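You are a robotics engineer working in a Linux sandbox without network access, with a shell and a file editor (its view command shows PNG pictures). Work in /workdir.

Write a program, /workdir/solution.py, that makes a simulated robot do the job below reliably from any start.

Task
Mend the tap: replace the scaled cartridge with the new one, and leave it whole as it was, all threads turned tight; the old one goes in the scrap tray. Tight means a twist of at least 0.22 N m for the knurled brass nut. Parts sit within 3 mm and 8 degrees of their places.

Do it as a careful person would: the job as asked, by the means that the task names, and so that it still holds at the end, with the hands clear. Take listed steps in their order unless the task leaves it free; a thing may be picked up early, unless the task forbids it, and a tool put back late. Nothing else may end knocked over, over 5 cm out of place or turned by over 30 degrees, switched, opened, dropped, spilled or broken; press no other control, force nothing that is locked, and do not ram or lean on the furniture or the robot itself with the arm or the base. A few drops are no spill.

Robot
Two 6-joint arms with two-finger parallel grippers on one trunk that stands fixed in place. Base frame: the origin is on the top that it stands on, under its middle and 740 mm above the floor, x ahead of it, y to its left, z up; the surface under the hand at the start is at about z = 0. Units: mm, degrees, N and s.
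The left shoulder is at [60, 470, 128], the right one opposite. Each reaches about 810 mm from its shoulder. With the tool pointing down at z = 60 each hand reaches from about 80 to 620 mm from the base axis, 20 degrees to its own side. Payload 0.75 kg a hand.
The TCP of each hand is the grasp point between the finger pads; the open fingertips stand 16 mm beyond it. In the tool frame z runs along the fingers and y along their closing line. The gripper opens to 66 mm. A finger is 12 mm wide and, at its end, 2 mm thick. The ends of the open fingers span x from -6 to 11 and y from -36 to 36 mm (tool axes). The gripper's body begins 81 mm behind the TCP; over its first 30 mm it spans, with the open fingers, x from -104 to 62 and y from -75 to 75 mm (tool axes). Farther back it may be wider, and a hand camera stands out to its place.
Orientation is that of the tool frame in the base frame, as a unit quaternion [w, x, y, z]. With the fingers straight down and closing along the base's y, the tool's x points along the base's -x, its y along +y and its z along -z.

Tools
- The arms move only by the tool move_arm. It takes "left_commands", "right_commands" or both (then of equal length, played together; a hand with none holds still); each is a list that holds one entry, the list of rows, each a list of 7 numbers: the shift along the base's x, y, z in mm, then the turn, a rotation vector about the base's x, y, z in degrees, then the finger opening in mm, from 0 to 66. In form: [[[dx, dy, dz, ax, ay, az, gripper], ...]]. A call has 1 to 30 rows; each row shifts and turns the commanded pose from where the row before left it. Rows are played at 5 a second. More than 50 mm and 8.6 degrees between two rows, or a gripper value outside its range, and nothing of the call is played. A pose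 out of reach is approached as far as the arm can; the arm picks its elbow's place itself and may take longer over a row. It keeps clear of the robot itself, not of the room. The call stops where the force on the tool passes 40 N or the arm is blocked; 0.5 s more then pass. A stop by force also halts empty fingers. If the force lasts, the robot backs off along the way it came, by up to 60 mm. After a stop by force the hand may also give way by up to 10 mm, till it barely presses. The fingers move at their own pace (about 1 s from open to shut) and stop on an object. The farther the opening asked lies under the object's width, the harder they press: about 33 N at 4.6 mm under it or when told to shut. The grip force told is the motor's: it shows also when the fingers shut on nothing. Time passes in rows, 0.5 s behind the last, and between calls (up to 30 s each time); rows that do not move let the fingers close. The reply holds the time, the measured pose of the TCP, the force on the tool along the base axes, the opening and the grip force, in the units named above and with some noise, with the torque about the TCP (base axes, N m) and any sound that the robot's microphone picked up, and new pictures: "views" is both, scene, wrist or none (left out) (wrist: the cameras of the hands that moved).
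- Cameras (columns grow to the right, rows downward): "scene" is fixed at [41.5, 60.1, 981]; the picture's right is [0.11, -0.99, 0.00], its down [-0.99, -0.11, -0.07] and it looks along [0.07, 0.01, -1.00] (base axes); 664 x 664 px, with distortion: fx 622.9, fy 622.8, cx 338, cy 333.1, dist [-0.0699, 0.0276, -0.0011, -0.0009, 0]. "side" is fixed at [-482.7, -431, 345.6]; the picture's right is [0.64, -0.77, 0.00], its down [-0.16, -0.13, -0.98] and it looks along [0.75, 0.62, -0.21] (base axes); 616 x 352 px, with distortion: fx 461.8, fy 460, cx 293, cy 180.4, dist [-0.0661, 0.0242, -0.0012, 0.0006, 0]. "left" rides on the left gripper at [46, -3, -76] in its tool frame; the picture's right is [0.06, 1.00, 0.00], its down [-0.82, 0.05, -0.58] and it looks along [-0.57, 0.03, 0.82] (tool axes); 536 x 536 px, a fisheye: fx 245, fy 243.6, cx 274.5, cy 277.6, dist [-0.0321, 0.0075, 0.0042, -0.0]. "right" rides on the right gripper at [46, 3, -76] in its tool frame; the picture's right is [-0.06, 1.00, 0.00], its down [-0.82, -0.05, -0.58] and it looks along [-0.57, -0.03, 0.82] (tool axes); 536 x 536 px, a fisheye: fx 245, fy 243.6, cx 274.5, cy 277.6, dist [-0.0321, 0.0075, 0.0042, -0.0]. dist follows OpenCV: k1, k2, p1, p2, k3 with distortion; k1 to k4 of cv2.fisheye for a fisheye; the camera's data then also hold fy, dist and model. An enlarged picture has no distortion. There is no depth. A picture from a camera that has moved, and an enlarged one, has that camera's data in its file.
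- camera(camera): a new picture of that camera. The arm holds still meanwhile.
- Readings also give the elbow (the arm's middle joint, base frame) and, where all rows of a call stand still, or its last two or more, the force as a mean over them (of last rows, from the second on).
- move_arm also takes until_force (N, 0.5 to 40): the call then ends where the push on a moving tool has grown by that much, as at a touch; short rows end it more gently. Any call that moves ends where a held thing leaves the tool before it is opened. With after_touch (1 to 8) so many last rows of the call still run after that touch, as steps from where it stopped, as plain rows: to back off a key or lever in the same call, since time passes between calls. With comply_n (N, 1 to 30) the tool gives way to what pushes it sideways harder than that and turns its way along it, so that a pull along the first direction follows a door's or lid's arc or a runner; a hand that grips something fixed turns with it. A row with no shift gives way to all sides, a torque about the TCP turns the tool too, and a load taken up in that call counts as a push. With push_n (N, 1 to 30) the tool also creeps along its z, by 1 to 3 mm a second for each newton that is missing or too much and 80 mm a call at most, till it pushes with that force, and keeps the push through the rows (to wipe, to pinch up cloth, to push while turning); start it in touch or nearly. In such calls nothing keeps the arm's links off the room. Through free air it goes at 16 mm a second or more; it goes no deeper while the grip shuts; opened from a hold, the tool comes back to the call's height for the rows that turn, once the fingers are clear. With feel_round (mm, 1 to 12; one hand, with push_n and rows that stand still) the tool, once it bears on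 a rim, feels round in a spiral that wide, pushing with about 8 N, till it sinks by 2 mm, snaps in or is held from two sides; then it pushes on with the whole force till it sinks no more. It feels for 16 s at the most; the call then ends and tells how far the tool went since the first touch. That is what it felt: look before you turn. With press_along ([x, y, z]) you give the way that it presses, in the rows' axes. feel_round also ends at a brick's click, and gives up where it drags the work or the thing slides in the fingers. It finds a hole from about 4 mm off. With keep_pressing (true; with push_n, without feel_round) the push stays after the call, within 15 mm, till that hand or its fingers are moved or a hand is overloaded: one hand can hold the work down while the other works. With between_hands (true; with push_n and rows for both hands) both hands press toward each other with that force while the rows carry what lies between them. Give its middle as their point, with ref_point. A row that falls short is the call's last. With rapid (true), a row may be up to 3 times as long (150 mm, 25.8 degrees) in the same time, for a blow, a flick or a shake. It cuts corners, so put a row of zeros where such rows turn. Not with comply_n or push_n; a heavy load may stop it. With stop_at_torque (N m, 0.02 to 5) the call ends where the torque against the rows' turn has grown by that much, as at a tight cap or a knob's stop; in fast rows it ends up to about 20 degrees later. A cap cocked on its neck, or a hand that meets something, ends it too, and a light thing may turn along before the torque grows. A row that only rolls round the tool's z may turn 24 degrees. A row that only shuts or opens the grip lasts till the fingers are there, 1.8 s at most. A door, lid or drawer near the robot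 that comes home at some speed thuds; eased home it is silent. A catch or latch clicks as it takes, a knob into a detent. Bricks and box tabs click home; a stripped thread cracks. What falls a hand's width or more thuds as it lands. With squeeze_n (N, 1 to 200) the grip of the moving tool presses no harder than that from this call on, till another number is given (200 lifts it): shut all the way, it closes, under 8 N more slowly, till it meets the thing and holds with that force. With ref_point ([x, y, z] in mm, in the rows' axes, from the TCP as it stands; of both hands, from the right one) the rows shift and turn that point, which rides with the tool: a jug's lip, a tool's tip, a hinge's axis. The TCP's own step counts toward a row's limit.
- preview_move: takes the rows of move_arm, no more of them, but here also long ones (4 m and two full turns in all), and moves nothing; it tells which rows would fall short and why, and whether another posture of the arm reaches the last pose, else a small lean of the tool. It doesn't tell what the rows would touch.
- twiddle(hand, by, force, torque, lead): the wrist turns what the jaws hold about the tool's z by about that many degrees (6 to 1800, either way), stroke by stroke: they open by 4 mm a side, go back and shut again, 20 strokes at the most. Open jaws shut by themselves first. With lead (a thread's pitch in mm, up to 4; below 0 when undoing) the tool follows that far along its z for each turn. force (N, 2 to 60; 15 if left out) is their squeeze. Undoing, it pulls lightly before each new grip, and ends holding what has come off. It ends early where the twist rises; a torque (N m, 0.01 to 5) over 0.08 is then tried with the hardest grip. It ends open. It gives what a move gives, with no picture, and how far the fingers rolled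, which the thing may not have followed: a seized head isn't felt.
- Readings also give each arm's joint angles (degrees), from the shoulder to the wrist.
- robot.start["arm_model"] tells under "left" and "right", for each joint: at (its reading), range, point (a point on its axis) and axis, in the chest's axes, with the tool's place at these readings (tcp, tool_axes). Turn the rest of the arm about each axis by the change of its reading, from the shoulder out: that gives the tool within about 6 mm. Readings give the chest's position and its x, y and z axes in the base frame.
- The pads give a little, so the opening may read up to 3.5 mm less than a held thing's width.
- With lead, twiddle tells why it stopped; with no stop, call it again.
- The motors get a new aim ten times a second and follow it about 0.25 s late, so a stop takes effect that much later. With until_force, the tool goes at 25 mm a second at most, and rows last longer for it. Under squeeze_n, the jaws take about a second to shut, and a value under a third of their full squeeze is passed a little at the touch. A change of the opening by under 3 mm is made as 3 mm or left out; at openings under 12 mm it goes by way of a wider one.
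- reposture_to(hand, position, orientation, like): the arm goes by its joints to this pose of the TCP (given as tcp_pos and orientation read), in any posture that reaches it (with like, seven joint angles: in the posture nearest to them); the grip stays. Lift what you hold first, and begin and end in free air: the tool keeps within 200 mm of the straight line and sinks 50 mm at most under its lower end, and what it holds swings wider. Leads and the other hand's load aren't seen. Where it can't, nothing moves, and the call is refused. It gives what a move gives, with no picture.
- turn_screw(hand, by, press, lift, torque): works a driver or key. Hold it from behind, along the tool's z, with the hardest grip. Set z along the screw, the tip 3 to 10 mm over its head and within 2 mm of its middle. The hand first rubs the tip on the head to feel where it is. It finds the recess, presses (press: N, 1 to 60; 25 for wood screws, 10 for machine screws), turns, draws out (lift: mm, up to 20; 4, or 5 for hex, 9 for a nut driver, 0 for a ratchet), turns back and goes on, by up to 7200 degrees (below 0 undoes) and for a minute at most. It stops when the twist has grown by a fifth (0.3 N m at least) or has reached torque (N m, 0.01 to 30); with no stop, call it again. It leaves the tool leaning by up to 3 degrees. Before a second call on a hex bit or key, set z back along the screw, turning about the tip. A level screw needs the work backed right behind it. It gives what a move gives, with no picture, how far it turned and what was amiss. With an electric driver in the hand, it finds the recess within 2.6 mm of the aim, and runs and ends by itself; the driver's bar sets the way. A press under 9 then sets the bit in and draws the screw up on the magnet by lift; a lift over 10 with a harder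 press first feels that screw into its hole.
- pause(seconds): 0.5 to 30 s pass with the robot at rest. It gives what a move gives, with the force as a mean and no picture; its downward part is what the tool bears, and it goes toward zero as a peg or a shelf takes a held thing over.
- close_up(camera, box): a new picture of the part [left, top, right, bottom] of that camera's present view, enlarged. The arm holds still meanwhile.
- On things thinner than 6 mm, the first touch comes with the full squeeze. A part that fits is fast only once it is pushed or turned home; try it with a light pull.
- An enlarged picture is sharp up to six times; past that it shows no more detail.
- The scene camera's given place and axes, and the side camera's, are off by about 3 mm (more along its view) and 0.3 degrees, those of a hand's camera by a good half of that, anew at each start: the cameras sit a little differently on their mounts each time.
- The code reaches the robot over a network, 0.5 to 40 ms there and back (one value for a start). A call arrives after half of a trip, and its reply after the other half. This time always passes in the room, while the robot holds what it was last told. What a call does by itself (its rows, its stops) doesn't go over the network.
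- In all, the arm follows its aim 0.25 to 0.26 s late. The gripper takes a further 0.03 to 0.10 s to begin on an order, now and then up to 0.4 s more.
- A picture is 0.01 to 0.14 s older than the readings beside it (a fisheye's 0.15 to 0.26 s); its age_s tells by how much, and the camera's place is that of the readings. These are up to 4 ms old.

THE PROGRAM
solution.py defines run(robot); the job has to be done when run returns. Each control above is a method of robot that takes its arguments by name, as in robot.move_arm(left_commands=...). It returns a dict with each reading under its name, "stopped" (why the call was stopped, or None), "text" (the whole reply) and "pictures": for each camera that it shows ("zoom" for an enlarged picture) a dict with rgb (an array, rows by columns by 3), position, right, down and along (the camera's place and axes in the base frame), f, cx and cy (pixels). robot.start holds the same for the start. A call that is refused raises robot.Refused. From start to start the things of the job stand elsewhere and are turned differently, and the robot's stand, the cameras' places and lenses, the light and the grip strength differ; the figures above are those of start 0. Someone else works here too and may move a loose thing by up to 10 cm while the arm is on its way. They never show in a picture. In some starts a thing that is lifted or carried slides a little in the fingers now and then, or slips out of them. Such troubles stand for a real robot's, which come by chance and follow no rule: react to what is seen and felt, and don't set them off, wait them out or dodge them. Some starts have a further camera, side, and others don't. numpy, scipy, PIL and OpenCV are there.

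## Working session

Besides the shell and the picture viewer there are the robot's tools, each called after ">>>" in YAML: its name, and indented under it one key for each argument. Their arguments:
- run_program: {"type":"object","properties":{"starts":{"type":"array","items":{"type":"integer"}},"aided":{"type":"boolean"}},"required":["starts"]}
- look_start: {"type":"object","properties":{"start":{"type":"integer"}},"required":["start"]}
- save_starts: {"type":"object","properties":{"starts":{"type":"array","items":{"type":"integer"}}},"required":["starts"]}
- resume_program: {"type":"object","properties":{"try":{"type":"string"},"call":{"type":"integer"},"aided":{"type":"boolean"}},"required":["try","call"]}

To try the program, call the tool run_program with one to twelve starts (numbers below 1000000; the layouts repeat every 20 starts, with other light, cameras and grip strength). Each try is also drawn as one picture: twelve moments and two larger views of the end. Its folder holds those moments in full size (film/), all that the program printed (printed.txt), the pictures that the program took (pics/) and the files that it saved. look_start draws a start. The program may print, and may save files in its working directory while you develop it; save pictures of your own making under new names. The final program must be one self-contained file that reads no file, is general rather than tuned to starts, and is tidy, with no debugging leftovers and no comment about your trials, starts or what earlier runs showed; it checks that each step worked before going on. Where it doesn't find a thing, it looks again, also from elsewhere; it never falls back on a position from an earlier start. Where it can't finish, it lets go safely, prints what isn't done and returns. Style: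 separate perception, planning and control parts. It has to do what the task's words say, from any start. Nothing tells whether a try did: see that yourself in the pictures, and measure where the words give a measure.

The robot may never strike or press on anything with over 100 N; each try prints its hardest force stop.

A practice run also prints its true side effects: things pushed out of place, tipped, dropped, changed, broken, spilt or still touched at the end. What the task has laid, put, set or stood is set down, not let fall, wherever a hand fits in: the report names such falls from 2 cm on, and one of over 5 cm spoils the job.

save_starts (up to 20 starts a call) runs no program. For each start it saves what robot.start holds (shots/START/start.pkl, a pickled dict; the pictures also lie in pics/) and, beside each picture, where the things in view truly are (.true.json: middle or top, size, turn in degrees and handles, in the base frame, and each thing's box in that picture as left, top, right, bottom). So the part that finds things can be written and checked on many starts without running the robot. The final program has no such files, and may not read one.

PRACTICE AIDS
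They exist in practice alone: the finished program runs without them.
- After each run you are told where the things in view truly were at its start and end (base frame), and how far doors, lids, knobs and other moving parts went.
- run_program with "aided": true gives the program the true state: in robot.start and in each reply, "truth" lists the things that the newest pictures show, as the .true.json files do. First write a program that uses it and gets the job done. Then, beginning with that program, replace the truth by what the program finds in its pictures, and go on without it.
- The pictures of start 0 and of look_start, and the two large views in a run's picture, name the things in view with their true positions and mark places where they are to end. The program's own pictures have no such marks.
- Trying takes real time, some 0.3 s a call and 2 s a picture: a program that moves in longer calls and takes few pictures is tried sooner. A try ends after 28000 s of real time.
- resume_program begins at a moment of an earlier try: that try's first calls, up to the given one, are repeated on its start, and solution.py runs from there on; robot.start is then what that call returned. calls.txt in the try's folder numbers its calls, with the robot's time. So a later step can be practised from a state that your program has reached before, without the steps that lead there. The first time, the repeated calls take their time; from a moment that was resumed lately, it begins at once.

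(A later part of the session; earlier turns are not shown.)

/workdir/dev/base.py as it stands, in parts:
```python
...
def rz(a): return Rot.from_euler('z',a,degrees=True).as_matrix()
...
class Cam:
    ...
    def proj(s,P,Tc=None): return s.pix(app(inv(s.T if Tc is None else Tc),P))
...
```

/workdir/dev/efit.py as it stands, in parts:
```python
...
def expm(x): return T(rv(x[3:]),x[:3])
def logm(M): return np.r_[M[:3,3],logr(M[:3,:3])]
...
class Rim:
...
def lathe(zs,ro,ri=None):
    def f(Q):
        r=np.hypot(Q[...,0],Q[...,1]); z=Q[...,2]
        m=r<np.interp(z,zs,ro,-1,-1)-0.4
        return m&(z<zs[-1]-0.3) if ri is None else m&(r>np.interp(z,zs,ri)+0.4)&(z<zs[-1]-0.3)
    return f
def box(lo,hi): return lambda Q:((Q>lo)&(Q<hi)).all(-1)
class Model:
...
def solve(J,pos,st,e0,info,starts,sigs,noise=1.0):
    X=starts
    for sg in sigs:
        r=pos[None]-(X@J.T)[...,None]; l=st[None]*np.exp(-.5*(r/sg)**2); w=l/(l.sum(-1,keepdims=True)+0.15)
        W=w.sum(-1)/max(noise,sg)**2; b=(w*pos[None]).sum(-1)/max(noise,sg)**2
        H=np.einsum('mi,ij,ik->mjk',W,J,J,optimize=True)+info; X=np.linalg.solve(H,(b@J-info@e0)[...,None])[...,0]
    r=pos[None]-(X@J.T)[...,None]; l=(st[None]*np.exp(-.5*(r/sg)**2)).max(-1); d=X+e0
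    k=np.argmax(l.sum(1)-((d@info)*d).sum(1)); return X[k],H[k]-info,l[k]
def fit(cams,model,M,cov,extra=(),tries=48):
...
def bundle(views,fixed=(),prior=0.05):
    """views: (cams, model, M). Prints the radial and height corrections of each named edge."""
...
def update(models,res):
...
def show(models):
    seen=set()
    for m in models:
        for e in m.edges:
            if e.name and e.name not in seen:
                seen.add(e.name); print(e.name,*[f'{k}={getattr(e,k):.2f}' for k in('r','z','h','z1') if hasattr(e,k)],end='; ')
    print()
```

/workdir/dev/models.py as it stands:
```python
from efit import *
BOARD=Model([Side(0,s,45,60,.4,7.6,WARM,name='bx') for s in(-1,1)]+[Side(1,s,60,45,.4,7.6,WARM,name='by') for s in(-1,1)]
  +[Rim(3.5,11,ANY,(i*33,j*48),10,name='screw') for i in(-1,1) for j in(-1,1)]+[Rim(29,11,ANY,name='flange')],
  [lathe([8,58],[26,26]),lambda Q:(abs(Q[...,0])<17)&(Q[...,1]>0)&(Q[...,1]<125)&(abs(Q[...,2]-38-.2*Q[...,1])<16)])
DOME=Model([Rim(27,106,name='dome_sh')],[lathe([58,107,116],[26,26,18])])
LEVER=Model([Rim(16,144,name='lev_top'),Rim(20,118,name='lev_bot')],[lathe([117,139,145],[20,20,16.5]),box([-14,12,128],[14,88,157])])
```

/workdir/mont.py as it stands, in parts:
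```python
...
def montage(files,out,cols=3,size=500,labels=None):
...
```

View /workdir/view/b.png

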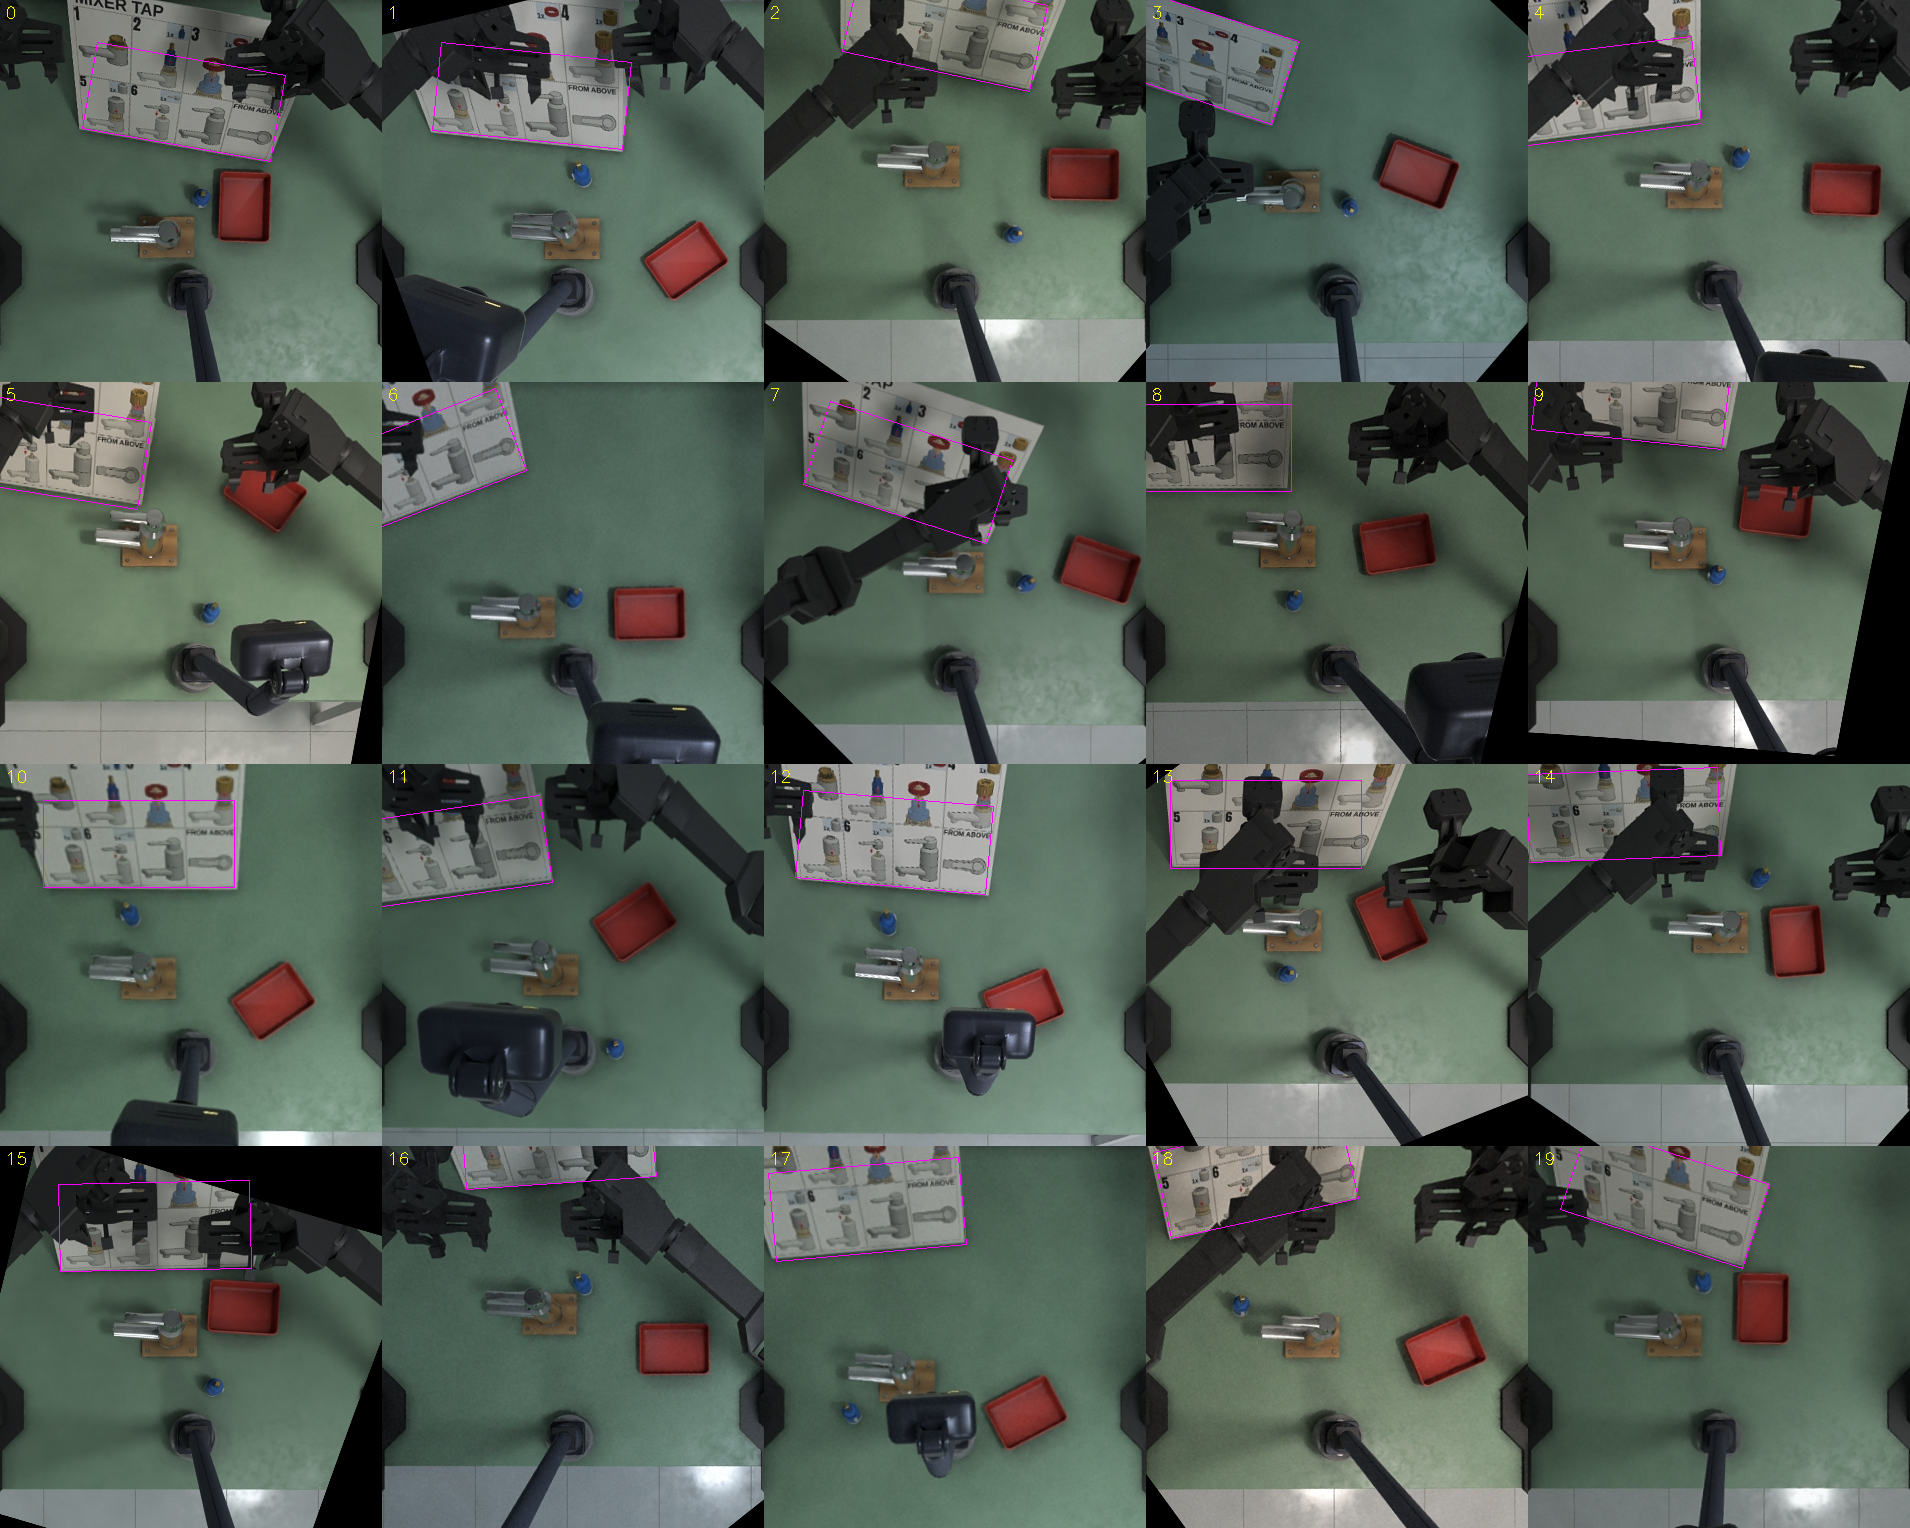

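```bash
cd /workdir/dev; cat t1.py t2.py t3.py; python - <<'EOF'
import pickle,glob,numpy as np
for f in sorted(glob.glob('../runs/*/shots.pkl')):
    import sys; sys.path.insert(0,'.')
    S=pickle.load(open(f,'rb')); print(f,[(s['tag'],s['cam']) for s in S])
z=S[0]['zoom']; print({k:v for k,v in z.items() if k!='rgb'},z['rgb'].shape)
st=pickle.load(open('../shots/4/start.pkl','rb')); print(st['arm_model']); print({k:v for k,v in st['pictures']['left'].items() if k!='rgb'}); print(st.keys())
EOF
```

```text
import bfit
from models import *
import sys; sys.path.insert(0,'..'); import mont
np.set_printoptions(precision=2,suppress=True,linewidth=150)
D=pickle.load(open(sys.argv[1],'rb')); tap=T(p=[*D['tap'][:2],0]); ims=[]; m=BOARD+DOME+LEVER; V=[]
for d in D['data']:
    f,z=Cam(d['fish']),Cam(d['zoom']); M=inv(f.T)@tap
    M=bfit.coarse(f,M,7); M,H,sup,_=fit([f],m,M,np.diag([3,3,6,3,3,2.])**2); out=[]
    for cams in([f],[z]):
        M2,H,sup,_=fit(cams,m,M,np.diag([1,1,2,1,1,1.])**2); Tc=tap@inv(M2); Tt=tcp(d['r'],'left'); Tt_true=Tc@inv(f.T)@Tt
        out.append(f"{Tt_true[:3,3]-Tt[:3,3]} {logr(Tc[:3,:3]@f.T[:3,:3].T)} {sup:.2f}")
    print(d['tag'],' | '.join(out)); ims.append(draw(z,m,M2)); V.append(([z],m,M2))
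bundle(V,[('dome_sh',0),('bx',1),('by',0)])
mont.montage([ims[1],ims[11],ims[15]],'../view/b.png',3,536)
import bfit
from models import *
import sys; sys.path.insert(0,'..'); import mont
np.set_printoptions(precision=2,suppress=True,linewidth=150)
D=pickle.load(open(sys.argv[1],'rb')); tap=T(p=[*D['tap'][:2],0]); m=BOARD+DOME+LEVER
for it in range(3):
  V=[];ims=[]
  for d in D['data']:
    f,z=Cam(d['fish']),Cam(d['zoom']); Tt=tcp(d['r'],'left')
    Tc=T(rv([-1.1,-2.3,-1.7])@Tt[:3,:3],Tt[:3,3]+[-2,-6.5,-1.7])@inv(Tt)@f.T
    M2,H,sup,_=fit([z],m,inv(Tc)@tap,np.diag([2,2,3,1,1,1.])**2); Tc=tap@inv(M2); Tt_true=Tc@inv(f.T)@Tt
    if it==2: print(d['tag'],f"{Tt_true[:3,3]-Tt[:3,3]} {logr(Tc[:3,:3]@f.T[:3,:3].T)} {sup:.2f}")
    ims.append(draw(z,m,M2)); V.append(([z],m,M2))
  res,_=bundle(V,[('bx',1),('by',1),('by',0),('lev_bot',0)],prior=1); update([m],res); show([m])
mont.montage([ims[1],ims[11],ims[15]],'../view/b.png',3,536)
from models import *
c=loadpic('../runs/003_start0/pics/001_zoom')
m=Model([Rim(26,108,n=90),Rim(20,117,n=90),Rim(20,141,n=90),Rim(15,146,n=90),Wall(26,80,108),Wall(20,117,141)],[])
im=draw(c,m,inv(c.T)@T(p=[121.8,49.3,0]),4)[250:1200,600:1600]
D=pickle.load(open('../runs/004_start4/data.pkl','rb'))['data'][11]; z=Cam(D['zoom']); print(z.f,z.c,Cam(D['fish']).f)
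i2=cv2.resize(z.rgb[250:536,130:400,::-1],None,fx=950/286,fy=950/286,interpolation=cv2.INTER_CUBIC)
cv2.imwrite('../view/b.png',np.hstack([im,i2]))
../runs/006_start4/shots.pkl [('open', 'side'), ('shut', 'side'), ('shut', 'left'), ('up', 'side'), ('up', 'left')]
../runs/007_start4/shots.pkl [('lever', 'left'), ('dome', 'left'), ('dome', 'side'), ('dome', 'left'), ('up', 'side'), ('up', 'left')]
../runs/008_start4/shots.pkl [('dome', 'left'), ('nut', 'left'), ('nut', 'side'), ('nut', 'left'), ('nut', 'left'), ('nut', 'side')]
../runs/009_start4/shots.pkl [('nut', 'side'), ('up', 'side'), ('up', 'left')]
../runs/010_start4/shots.pkl [('nut', 'left'), ('ring', 'left'), ('ring', 'side'), ('ring', 'left'), ('ring', 'side'), ('up', 'left')]
../runs/011_start4/shots.pkl [('ring', 'left'), ('cart', 'left'), ('cart', 'left'), ('cart', 'side'), ('up', 'left'), ('cart', 'side'), ('neck', 'left')]
../runs/013_start4/shots.pkl [('ring above', 'left'), ('ring on', 'left'), ('nut above', 'left'), ('nut down', 'side')]
../runs/014_start4/shots.pkl [('nut down', 'side')]
../runs/017_start4/shots.pkl [('dome above', 'left'), ('dome down', 'side'), ('lever parked', 'left'), ('lever above', 'left')]
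../runs/018_start4/shots.pkl [('lever down', 'side')]
../runs/020_start4/shots.pkl [('lever down', 'side')]
../runs/021_start4/shots.pkl [('lever down', 'side')]
{'position': array([-423.7, -968.3,  631.2]), 'right': array([ 0.8559, -0.5172,  0.    ]), 'down': array([-0.1939, -0.3209, -0.9271]), 'along': array([ 0.4795,  0.7934, -0.3749]), 'f': 3526.5, 'cx': 246.9, 'cy': 133.4, 'age_s': 0.034} (353, 616, 3)
{'left': {'at': [50.08, 7.37, 0.0, 73.43, 0.04, 100.47, 49.94], 'range': [[-175.0, 175.0], [-104.0, 70.0], [0.0, 0.0], [2.0, 178.0], [-175.0, 175.0], [-105.0, 126.0], [-175.0, 175.0]], 'point': [[60.0, 470.0, -48.0], [60.0, 470.0, 0.0], [60.0, 470.0, 0.0], [122.6, 395.2, 289.9], [249.3, 243.7, 321.9], [312.6, 168.0, 337.9], [311.1, 169.8, 233.1]], 'axis': [[0.0, 0.0, -1.0], [0.767, 0.6417, 0.0], [0.0, 0.0, 0.0], [0.767, 0.6417, 0.0], [-0.6334, 0.7571, -0.1598], [0.7671, 0.6416, -0.0007], [0.0149, -0.0166, 0.9998]], 'slides': [False, False, False, False, False, False, False], 'tcp': [309.7, 171.3, 138.2], 'tool_axes': [[-0.9999, 0.0017, 0.0141], [0.002, 0.9999, 0.0166], [-0.0141, 0.0166, -0.9998]]}, 'right': {'at': [51.25, 13.56, 0.0, 65.02, 0.05, 102.68, 50.84], 'range': [[-175.0, 175.0], [-104.0, 70.0], [0.0, 0.0], [2.0, 178.0], [-175.0, 175.0], [-105.0, 126.0], [-175.0, 175.0]], 'point': [[60.0, -470.0, -48.0], [60.0, -470.0, 0.0], [60.0, -470.0, 0.0], [140.3, -370.0, 277.7], [263.0, -217.1, 317.3], [324.3, -140.7, 337.1], [322.8, -142.4, 232.4]], 'axis': [[0.0, 0.0, 1.0], [-0.7798, 0.626, 0.0], [0.0, 0.0, 0.0], [-0.7798, 0.626, 0.0], [0.6136, 0.7644, 0.1981], [-0.78, 0.6258, 0.0009], [-0.0144, -0.0166, -0.9998]], 'slides': [False, False, False, False, False, False, False], 'tcp': [321.5, -144.0, 137.4], 'tool_axes': [[-0.9999, -0.0063, 0.0137], [-0.0066, 0.9998, -0.0165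], [-0.0136, -0.0166, -0.9998]]}}
{'position': array([264.5, 166.9, 342.1]), 'right': array([-0.0583,  0.9982,  0.0163]), 'down': array([0.8245, 0.039 , 0.5646]), 'along': array([ 0.5629,  0.0464, -0.8252]), 'f': 245.0, 'cx': 274.5, 'cy': 277.6, 'fy': 243.6, 'dist': array([-0.0321,  0.0075,  0.0042, -0.    ]), 'model': 'fisheye', 'age_s': 0.156}
dict_keys(['stopped', 'text', 'time', 'left_tcp_pos', 'left_orientation', 'left_wrist_force', 'left_wrist_torque', 'left_opening', 'left_finger_force', 'left_joint angles', 'left_elbow', 'right_tcp_pos', 'right_orientation', 'right_wrist_force', 'right_wrist_torque', 'right_opening', 'right_finger_force', 'right_joint angles', 'right_elbow', 'chest position', 'chest axes', 'pictures', 'arm_model'])
```

```bash
cd /workdir/dev; cat > t7.py <<'EOF'
from models import *
from scipy.optimize import least_squares
np.set_printoptions(precision=2,suppress=True,linewidth=170)
D=pickle.load(open('../runs/004_start4/data.pkl','rb')); tap=T(p=[*D['tap'][:2],0]); K=Kin(D['start'],'left')
LEVER=Model([Rim(16,144,name='lev_top'),Rim(20,118,name='lev_bot')],[lathe([117,139,144],[20,20,16]),box([-14,12,128],[14,88,157])])
m=BOARD+DOME+LEVER
for it in range(3):
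  V=[];obs=[]
  for d in D['data']:
    f,z=Cam(d['fish']),Cam(d['zoom']); Tt=tcp(d['r'],'left')
    Tc=T(rv([-1.1,-2.3,-1.7])@Tt[:3,:3],Tt[:3,3]+[-2,-6.5,-1.7])@inv(Tt)@f.T
    M2,H,sup,_=fit([z],m,inv(Tc)@tap,np.diag([2,2,3,1,1,1.])**2)
    V.append(([z],m,M2)); obs.append((np.array(d['r']['left_joint angles'])[K.IDX],z.T,M2,H,d['tag'],Tt))
  res,_=bundle(V,[('bx',1),('by',1),('by',0),('lev_bot',0)],prior=1); update([m],res); show([m])
def true(q,Tc,x): return K.fk(q+x[:6])[0]@inv(K.fk(q)[0])@Tc@expm(x[6:12])
def raw(x): return [logm(inv(M)@inv(true(q,Tc,x))@T(rz(x[14]),[x[12],x[13],0])) for q,Tc,M,H,*_ in obs]
def res(x):
    out=[x[:6]/3,x[6:9]/1.8,x[9:12]/.2,(x[12:14]-tap[:2,3])/3]
    for e,o in zip(raw(x),obs):
        C=np.linalg.inv(o[3]+1e-6*np.eye(6))+np.diag([.3,.3,.3,.1,.1,.1])**2; out.append(np.linalg.solve(np.linalg.cholesky(C),e))
    return np.concatenate(out)
x=np.zeros(15); x[12:14]=tap[:2,3]; s=least_squares(res,x); print(s.x, np.sqrt(np.diag(np.linalg.inv(s.jac.T@s.jac))))
for e,o in zip(raw(s.x),obs): print(o[4],e,'at 130:',e[:3]+np.cross(np.radians(e[3:]),[0,0,130]),np.sqrt(np.diag(np.linalg.inv(o[3]))))
print(inv(obs[0][5])@obs[0][1])
pickle.dump(s.x,open('cal4.pkl','wb'))
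EOF
python t7.py | tail -36
```

```text
flange     dr   0.01 ±0.02 dz   0.12 ±0.18 support 0.79 n 396
lev_bot    dr   0.00 ±0.00 dz   0.19 ±0.14 support 0.78 n 364
lev_top    dr  -0.01 ±0.01 dz   0.13 ±0.08 support 0.75 n 789
screw      dr   0.00 ±0.01 dz   0.05 ±0.07 support 0.91 n 474
bx h=44.98 z1=7.60; by h=60.00 z1=7.60; screw r=3.47 z=11.15; flange r=29.02 z=11.65; dome_sh r=27.02 z=106.69; lev_top r=15.99 z=144.75; lev_bot r=20.00 z=118.89; 
bx         dr   0.00 ±0.01 dz   0.00 ±0.00 support 0.84 n 638
by         dr  -0.00 ±0.00 dz  -0.00 ±0.00 support 0.87 n 637
dome_sh    dr  -0.01 ±0.02 dz   0.03 ±0.09 support 0.86 n 552
flange     dr   0.00 ±0.02 dz   0.05 ±0.18 support 0.79 n 395
lev_bot    dr   0.00 ±0.00 dz   0.05 ±0.14 support 0.78 n 364
lev_top    dr  -0.00 ±0.01 dz   0.03 ±0.08 support 0.75 n 789
screw      dr   0.00 ±0.01 dz   0.01 ±0.07 support 0.91 n 474
bx h=44.98 z1=7.60; by h=60.00 z1=7.60; screw r=3.47 z=11.16; flange r=29.02 z=11.69; dome_sh r=27.02 z=106.73; lev_top r=15.99 z=144.78; lev_bot r=20.00 z=118.95; 
[  1.37  -0.     0.28  -1.46  -2.21  -1.09   0.28   2.09   0.37  -0.03   0.05   0.04 221.82  48.36  -0.89] [0.38 0.29 0.43 0.04 0.27 0.35 0.24 0.87 1.18 0.04 0.12 0.16 2.82 1.67 0.48]
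(0, 0, 220, 0) [-0.06 -0.34 -0.16 -0.05 -0.02 -0.02] at 130: [-0.11 -0.22 -0.16] [0.06 0.07 0.25 0.04 0.04 0.08]
(0, 0, 180, 0) [-0.07 -0.23 -0.11  0.    0.02  0.  ] at 130: [-0.02 -0.24 -0.11] [0.05 0.06 0.16 0.03 0.03 0.07]
(30, 0, 180, 0) [ 0.24 -0.04  0.44 -0.01 -0.03 -0.02] at 130: [ 0.17 -0.03  0.44] [0.05 0.07 0.17 0.04 0.03 0.07]
(0, 0, 180, 0) [ 0.07 -0.09 -0.11 -0.03 -0.01  0.01] at 130: [ 0.04 -0.03 -0.11] [0.05 0.06 0.14 0.03 0.03 0.07]
(-30, 0, 180, 0) [-0.37 -0.01  0.02  0.02  0.12  0.05] at 130: [-0.11 -0.06  0.02] [0.06 0.05 0.19 0.03 0.04 0.07]
(0, 0, 180, 0) [ 0.09  0.26 -0.02 -0.01  0.01  0.01] at 130: [ 0.12  0.28 -0.02] [0.05 0.06 0.16 0.03 0.03 0.07]
(0, 30, 180, 0) [-0.07 -0.08 -0.   -0.01  0.   -0.  ] at 130: [-0.06 -0.05 -0.  ] [0.05 0.07 0.18 0.04 0.04 0.09]
(0, 0, 180, 0) [-0.05  0.07 -0.1   0.   -0.    0.02] at 130: [-0.05  0.06 -0.1 ] [0.05 0.06 0.16 0.03 0.03 0.07]
(0, -30, 180, 0) [ 0.06  0.13 -0.23  0.04  0.02 -0.02] at 130: [ 0.12  0.03 -0.23] [0.05 0.06 0.16 0.03 0.03 0.07]
(0, 0, 180, 0) [-0.03  0.03 -0.03 -0.02  0.02  0.02] at 130: [ 0.01  0.08 -0.03] [0.05 0.06 0.16 0.03 0.03 0.07]
(0, 0, 180, 45) [ 0.03  0.31  0.11  0.07 -0.06 -0.04] at 130: [-0.1   0.15  0.11] [0.06 0.05 0.18 0.03 0.03 0.07]
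(0, 0, 180, 90) [-0.03 -0.04 -0.09 -0.02 -0.02 -0.06] at 130: [-0.07 -0.   -0.09] [0.06 0.05 0.18 0.04 0.03 0.08]
(0, 0, 180, 0) [ 0.07 -0.15 -0.1   0.    0.    0.02] at 130: [ 0.08 -0.16 -0.1 ] [0.05 0.06 0.15 0.03 0.03 0.07]
(0, 0, 180, -45) [ 0.04  0.17  0.25  0.02 -0.06  0.02] at 130: [-0.09  0.13  0.25] [0.06 0.07 0.16 0.04 0.04 0.09]
(0, 0, 180, -90) [ 0.26  0.06  0.02  0.01 -0.03  0.  ] at 130: [0.18 0.03 0.02] [0.08 0.1  0.19 0.06 0.04 0.11]
(0, 0, 180, -135) [-0.14  0.07  0.3  -0.02  0.06  0.  ] at 130: [-0.01  0.13  0.3 ] [0.06 0.08 0.19 0.05 0.04 0.1 ]
(0, 0, 180, -90) [-0.02 -0.05 -0.02  0.03 -0.05  0.03] at 130: [-0.12 -0.13 -0.02] [0.08 0.11 0.2  0.07 0.04 0.11]
(0, 0, 180, 0) [ 0.01 -0.02 -0.07  0.   -0.01 -0.01] at 130: [-0.03 -0.02 -0.07] [0.05 0.06 0.15 0.03 0.03 0.07]
[[  0.06  -0.82  -0.57  46.35]
 [  1.     0.05   0.03  -3.45]
 [  0.    -0.58   0.82 -75.7 ]
 [  0.     0.     0.     1.  ]]
```

```bash
cd /workdir/dev; rm -f ../view/b.png; python - <<'EOF'
import pickle,sys; sys.path.insert(0,'..'); import mont
g=lambda r,i: pickle.load(open(f'../runs/{r:03d}_start4/shots.pkl','rb'))[i]['zoom']['rgb'][...,::-1].copy()
L=[(6,2),(6,4),(7,0),(7,1),(7,5),(8,0),(8,1),(8,4),(9,2),(10,0),(10,1),(10,5)]
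mont.montage([g(*x) for x in L],'../view/b.png',4,470,[str(x) for x in L])
EOF
```

```text
(no output)
```

View /workdir/view/b.png

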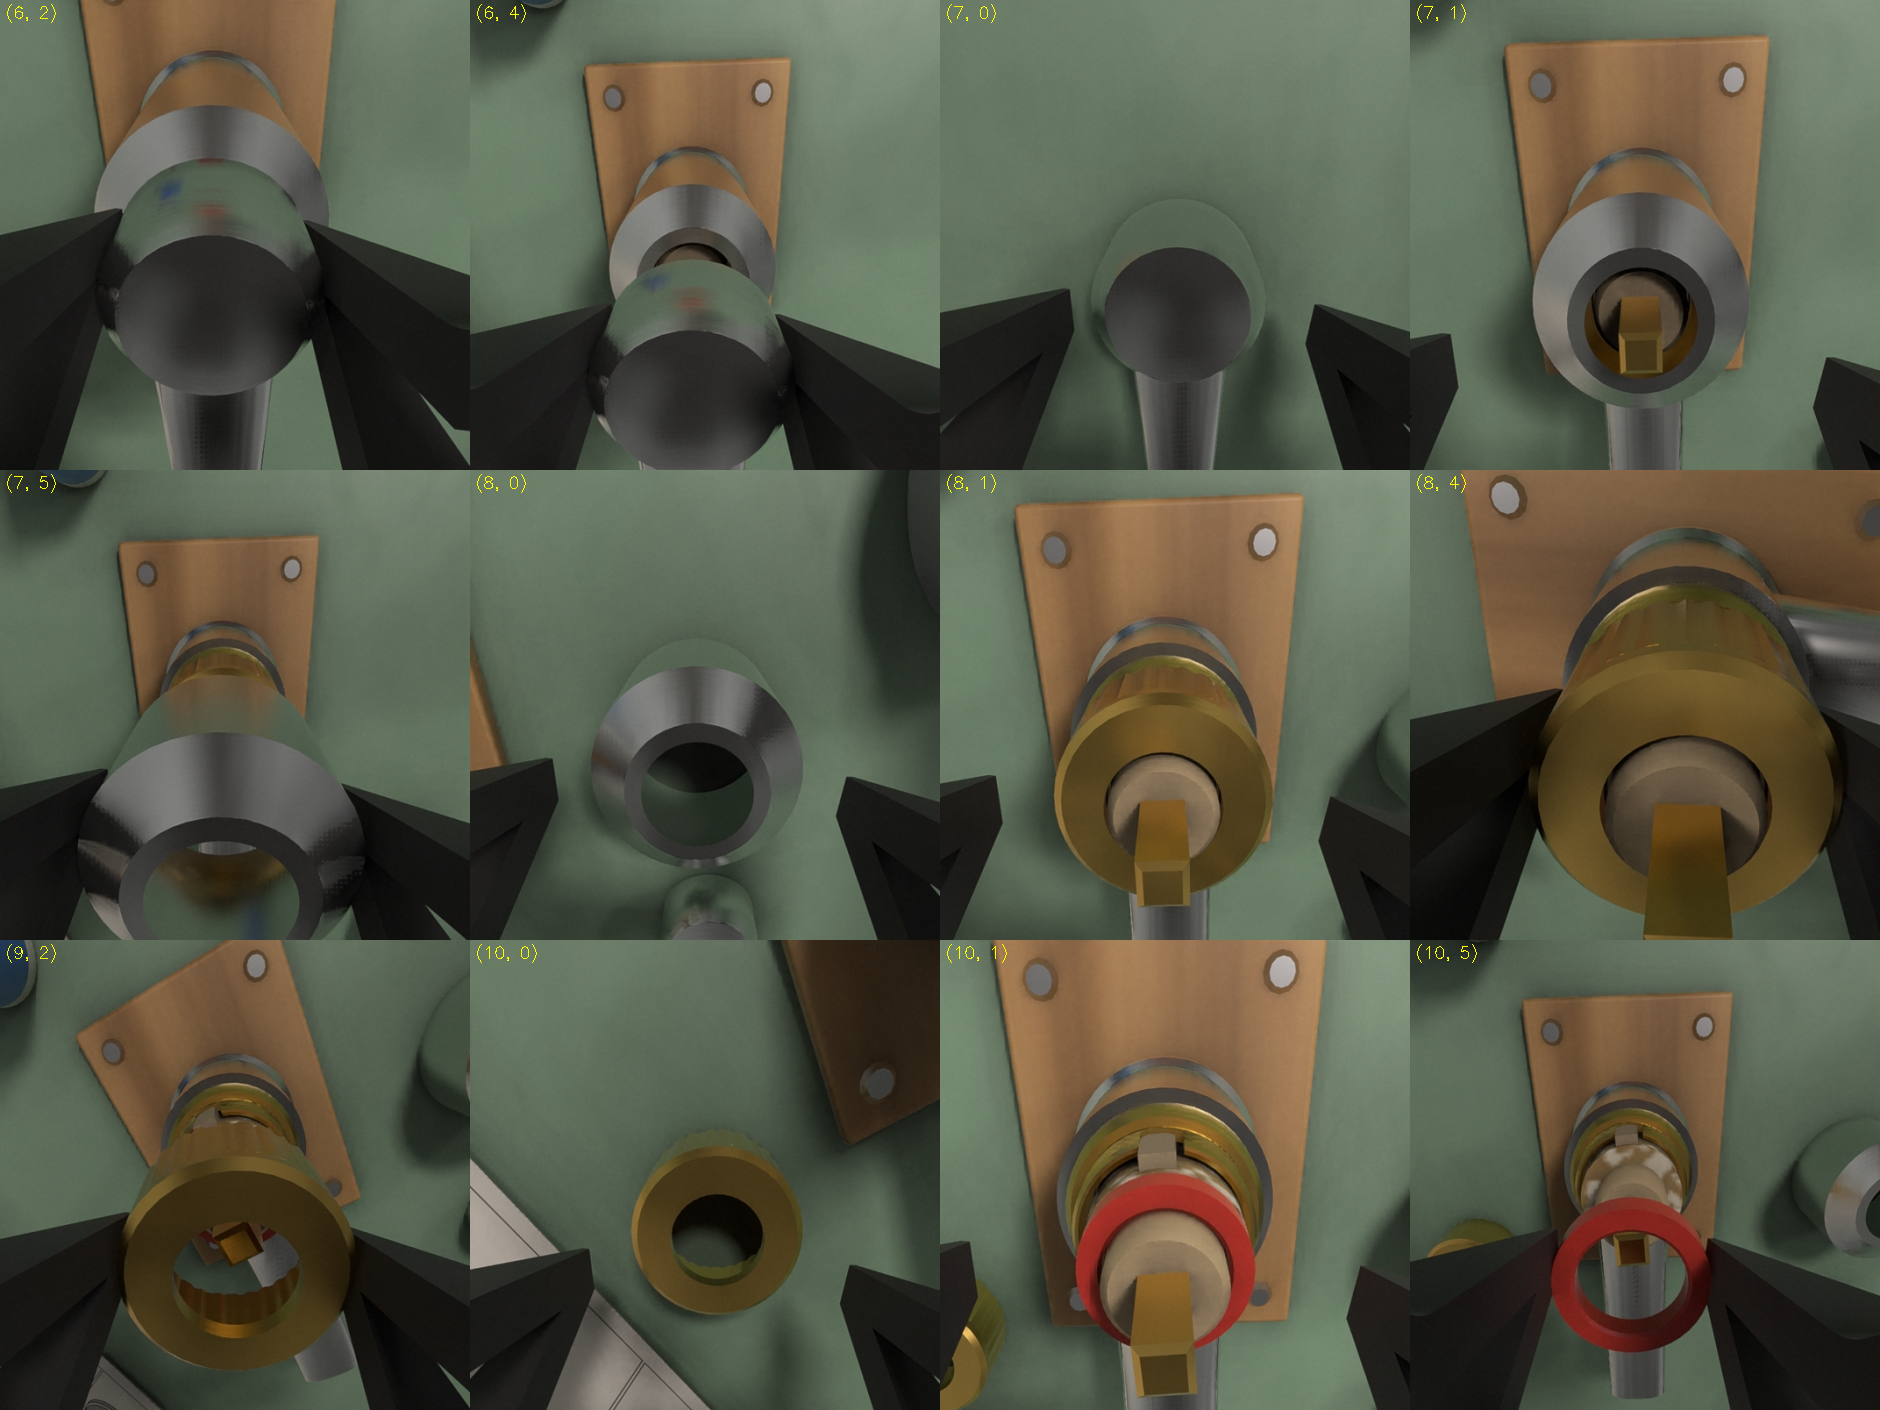

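```bash
cd /workdir/dev; cat > t8.py <<'EOF'
from base import *
np.set_printoptions(precision=2,suppress=True,linewidth=190)
def lc(rgb):
    f=np.log(np.asarray(rgb,float)+6); return np.stack([f[...,0]-f[...,1],f[...,2]-f[...,1],f.mean(-1)],-1)
def samp(c,P):
    uv=np.round(c.proj(P)).astype(int); uv=np.clip(uv,0,np.array(c.rgb.shape[1::-1])-1); return np.median(lc(cv2.GaussianBlur(c.rgb,(0,0),.8)[uv[:,1],uv[:,0]]),0)
def mode(c):
    L=lc(cv2.GaussianBlur(c.rgb,(0,0),1.5)).reshape(-1,3); L=L[(L[:,2]>3.7)&(L[:,0]<-.08)]
    h,a,b=np.histogram2d(L[:,0],L[:,1],50,[[-1,1],[-1,1]]); i,j=np.unravel_index(cv2.GaussianBlur(h,(0,0),1).argmax(),h.shape)
    return np.median(L[np.hypot(L[:,0]-a[i]-.02,L[:,1]-b[j]-.02)<.1],0)
rng=np.random.default_rng(0)
for S in range(20):
    st=pickle.load(open(f'../shots/{S}/start.pkl','rb')); c=Cam(st['pictures']['scene']); t={x['name']:x for x in json.load(open(f'../shots/{S}/pics/000_scene.true.json'))['things'] if 'centre' in x}
    m=mode(c); g=lambda n,d,s: samp(c,np.array([*t[n]['centre'][:2],0])+(np.array(d)+rng.uniform(-1,1,(60,3))*s)@rz(t[n]['yaw']).T)-m
    print(S,'tab',m,'wood',g('chrome dome cover',[0,45,8],[40,8,0]),'red',g('scrap tray',[0,0,10],[50,30,0]),'blue',g('cartridge',[0,0,40],[12,12,0]),'paper',g('tap leaflet',[0,-80,30],[200,3,0]),'L',mode(Cam(st['pictures']['left'])),'R',mode(Cam(st['pictures']['right'])))
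g=lambda r,i: pickle.load(open(f'../runs/{r:03d}_start4/shots.pkl','rb'))[i]['zoom']['rgb']
def at(r,i,pts):
    im=g(r,i); s=536/470; m=mode(Cam(dict(pickle.load(open(f'../runs/{r:03d}_start4/shots.pkl','rb'))[i]['zoom'])))
    print((r,i),m,{k:tuple(np.round(lc(cv2.GaussianBlur(im,(0,0),2)[int(v[1]*s),int(v[0]*s)])-m,2).tolist()) for k,v in pts.items()})
at(7,0,dict(top=(240,300),top2=(240,360),wall=(240,220),handle=(240,430),finger=(60,340)))
at(8,0,dict(cone=(230,220),cone2=(160,260),ring=(230,262),hole=(230,300),finger=(50,330)))
at(10,0,dict(nut=(180,290),wall=(245,200),paper=(30,350),woodshade=(400,60)))
at(10,1,dict(ring=(220,260),boss=(220,310),wood=(220,60),stem=(220,370),collar=(150,200)))
EOF
python t8.py
```

```text
0 tab [-0.21 -0.15  4.48] wood [ 0.41 -0.16 -0.06] red [ 1.01  0.1  -0.12] blue [-0.29  0.62 -0.24] paper [0.2  0.1  0.37] L [-0.1  -0.26  4.43] R [-0.2  -0.17  4.6 ]
1 tab [-0.22 -0.12  4.68] wood [ 0.43 -0.21 -0.15] red [ 1.02  0.1  -0.12] blue [-0.36  0.66 -0.32] paper [0.21 0.11 0.39] L [-0.26 -0.11  4.75] R [-0.27 -0.11  4.73]
2 tab [-0.2  -0.19  4.58] wood [ 0.42 -0.19 -0.08] red [ 1.12  0.08 -0.45] blue [-0.17  0.57 -0.24] paper [0.19 0.1  0.01] L [-0.23 -0.17  4.72] R [-0.21 -0.18  4.77]
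3 tab [-0.29 -0.11  4.43] wood [ 0.41 -0.14 -0.06] red [ 0.94  0.11 -0.04] blue [-0.13  0.54 -0.37] paper [0.19 0.1  0.12] L [-0.18 -0.13  4.58] R [-0.16 -0.15  4.8 ]
4 tab [-0.19 -0.15  4.62] wood [ 0.43 -0.19 -0.1 ] red [ 1.09  0.08 -0.34] blue [-0.32  0.62 -0.27] paper [0.2  0.11 0.43] L [-0.15 -0.18  4.78] R [-0.19 -0.13  4.99]
5 tab [-0.16 -0.21  4.68] wood [ 0.43 -0.21 -0.07] red [ 1.16  0.06 -0.59] blue [-0.28  0.62 -0.44] paper [0.2  0.12 0.39] L [-0.21 -0.16  4.83] R [-0.24 -0.14  4.94]Traceback (most recent call last):
  File "/workdir/dev/t8.py", line 15, in <module>
    print(S,'tab',m,'wood',g('chrome dome cover',[0,45,8],[40,8,0]),'red',g('scrap tray',[0,0,10],[50,30,0]),'blue',g('cartridge',[0,0,40],[12,12,0]),'paper',g('tap leaflet',[0,-80,30],[200,3,0]),'L',mode(Cam(st['pictures']['left'])),'R',mode(Cam(st['pictures']['right'])))
                                                                          ~^^^^^^^^^^^^^^^^^^^^^^^^^^^^^^^^^
  File "/workdir/dev/t8.py", line 14, in <lambda>
    m=mode(c); g=lambda n,d,s: samp(c,np.array([*t[n]['centre'][:2],0])+(np.array(d)+rng.uniform(-1,1,(60,3))*s)@rz(t[n]['yaw']).T)-m
                                                 ~^^^
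KeyError: 'scrap tray'
```

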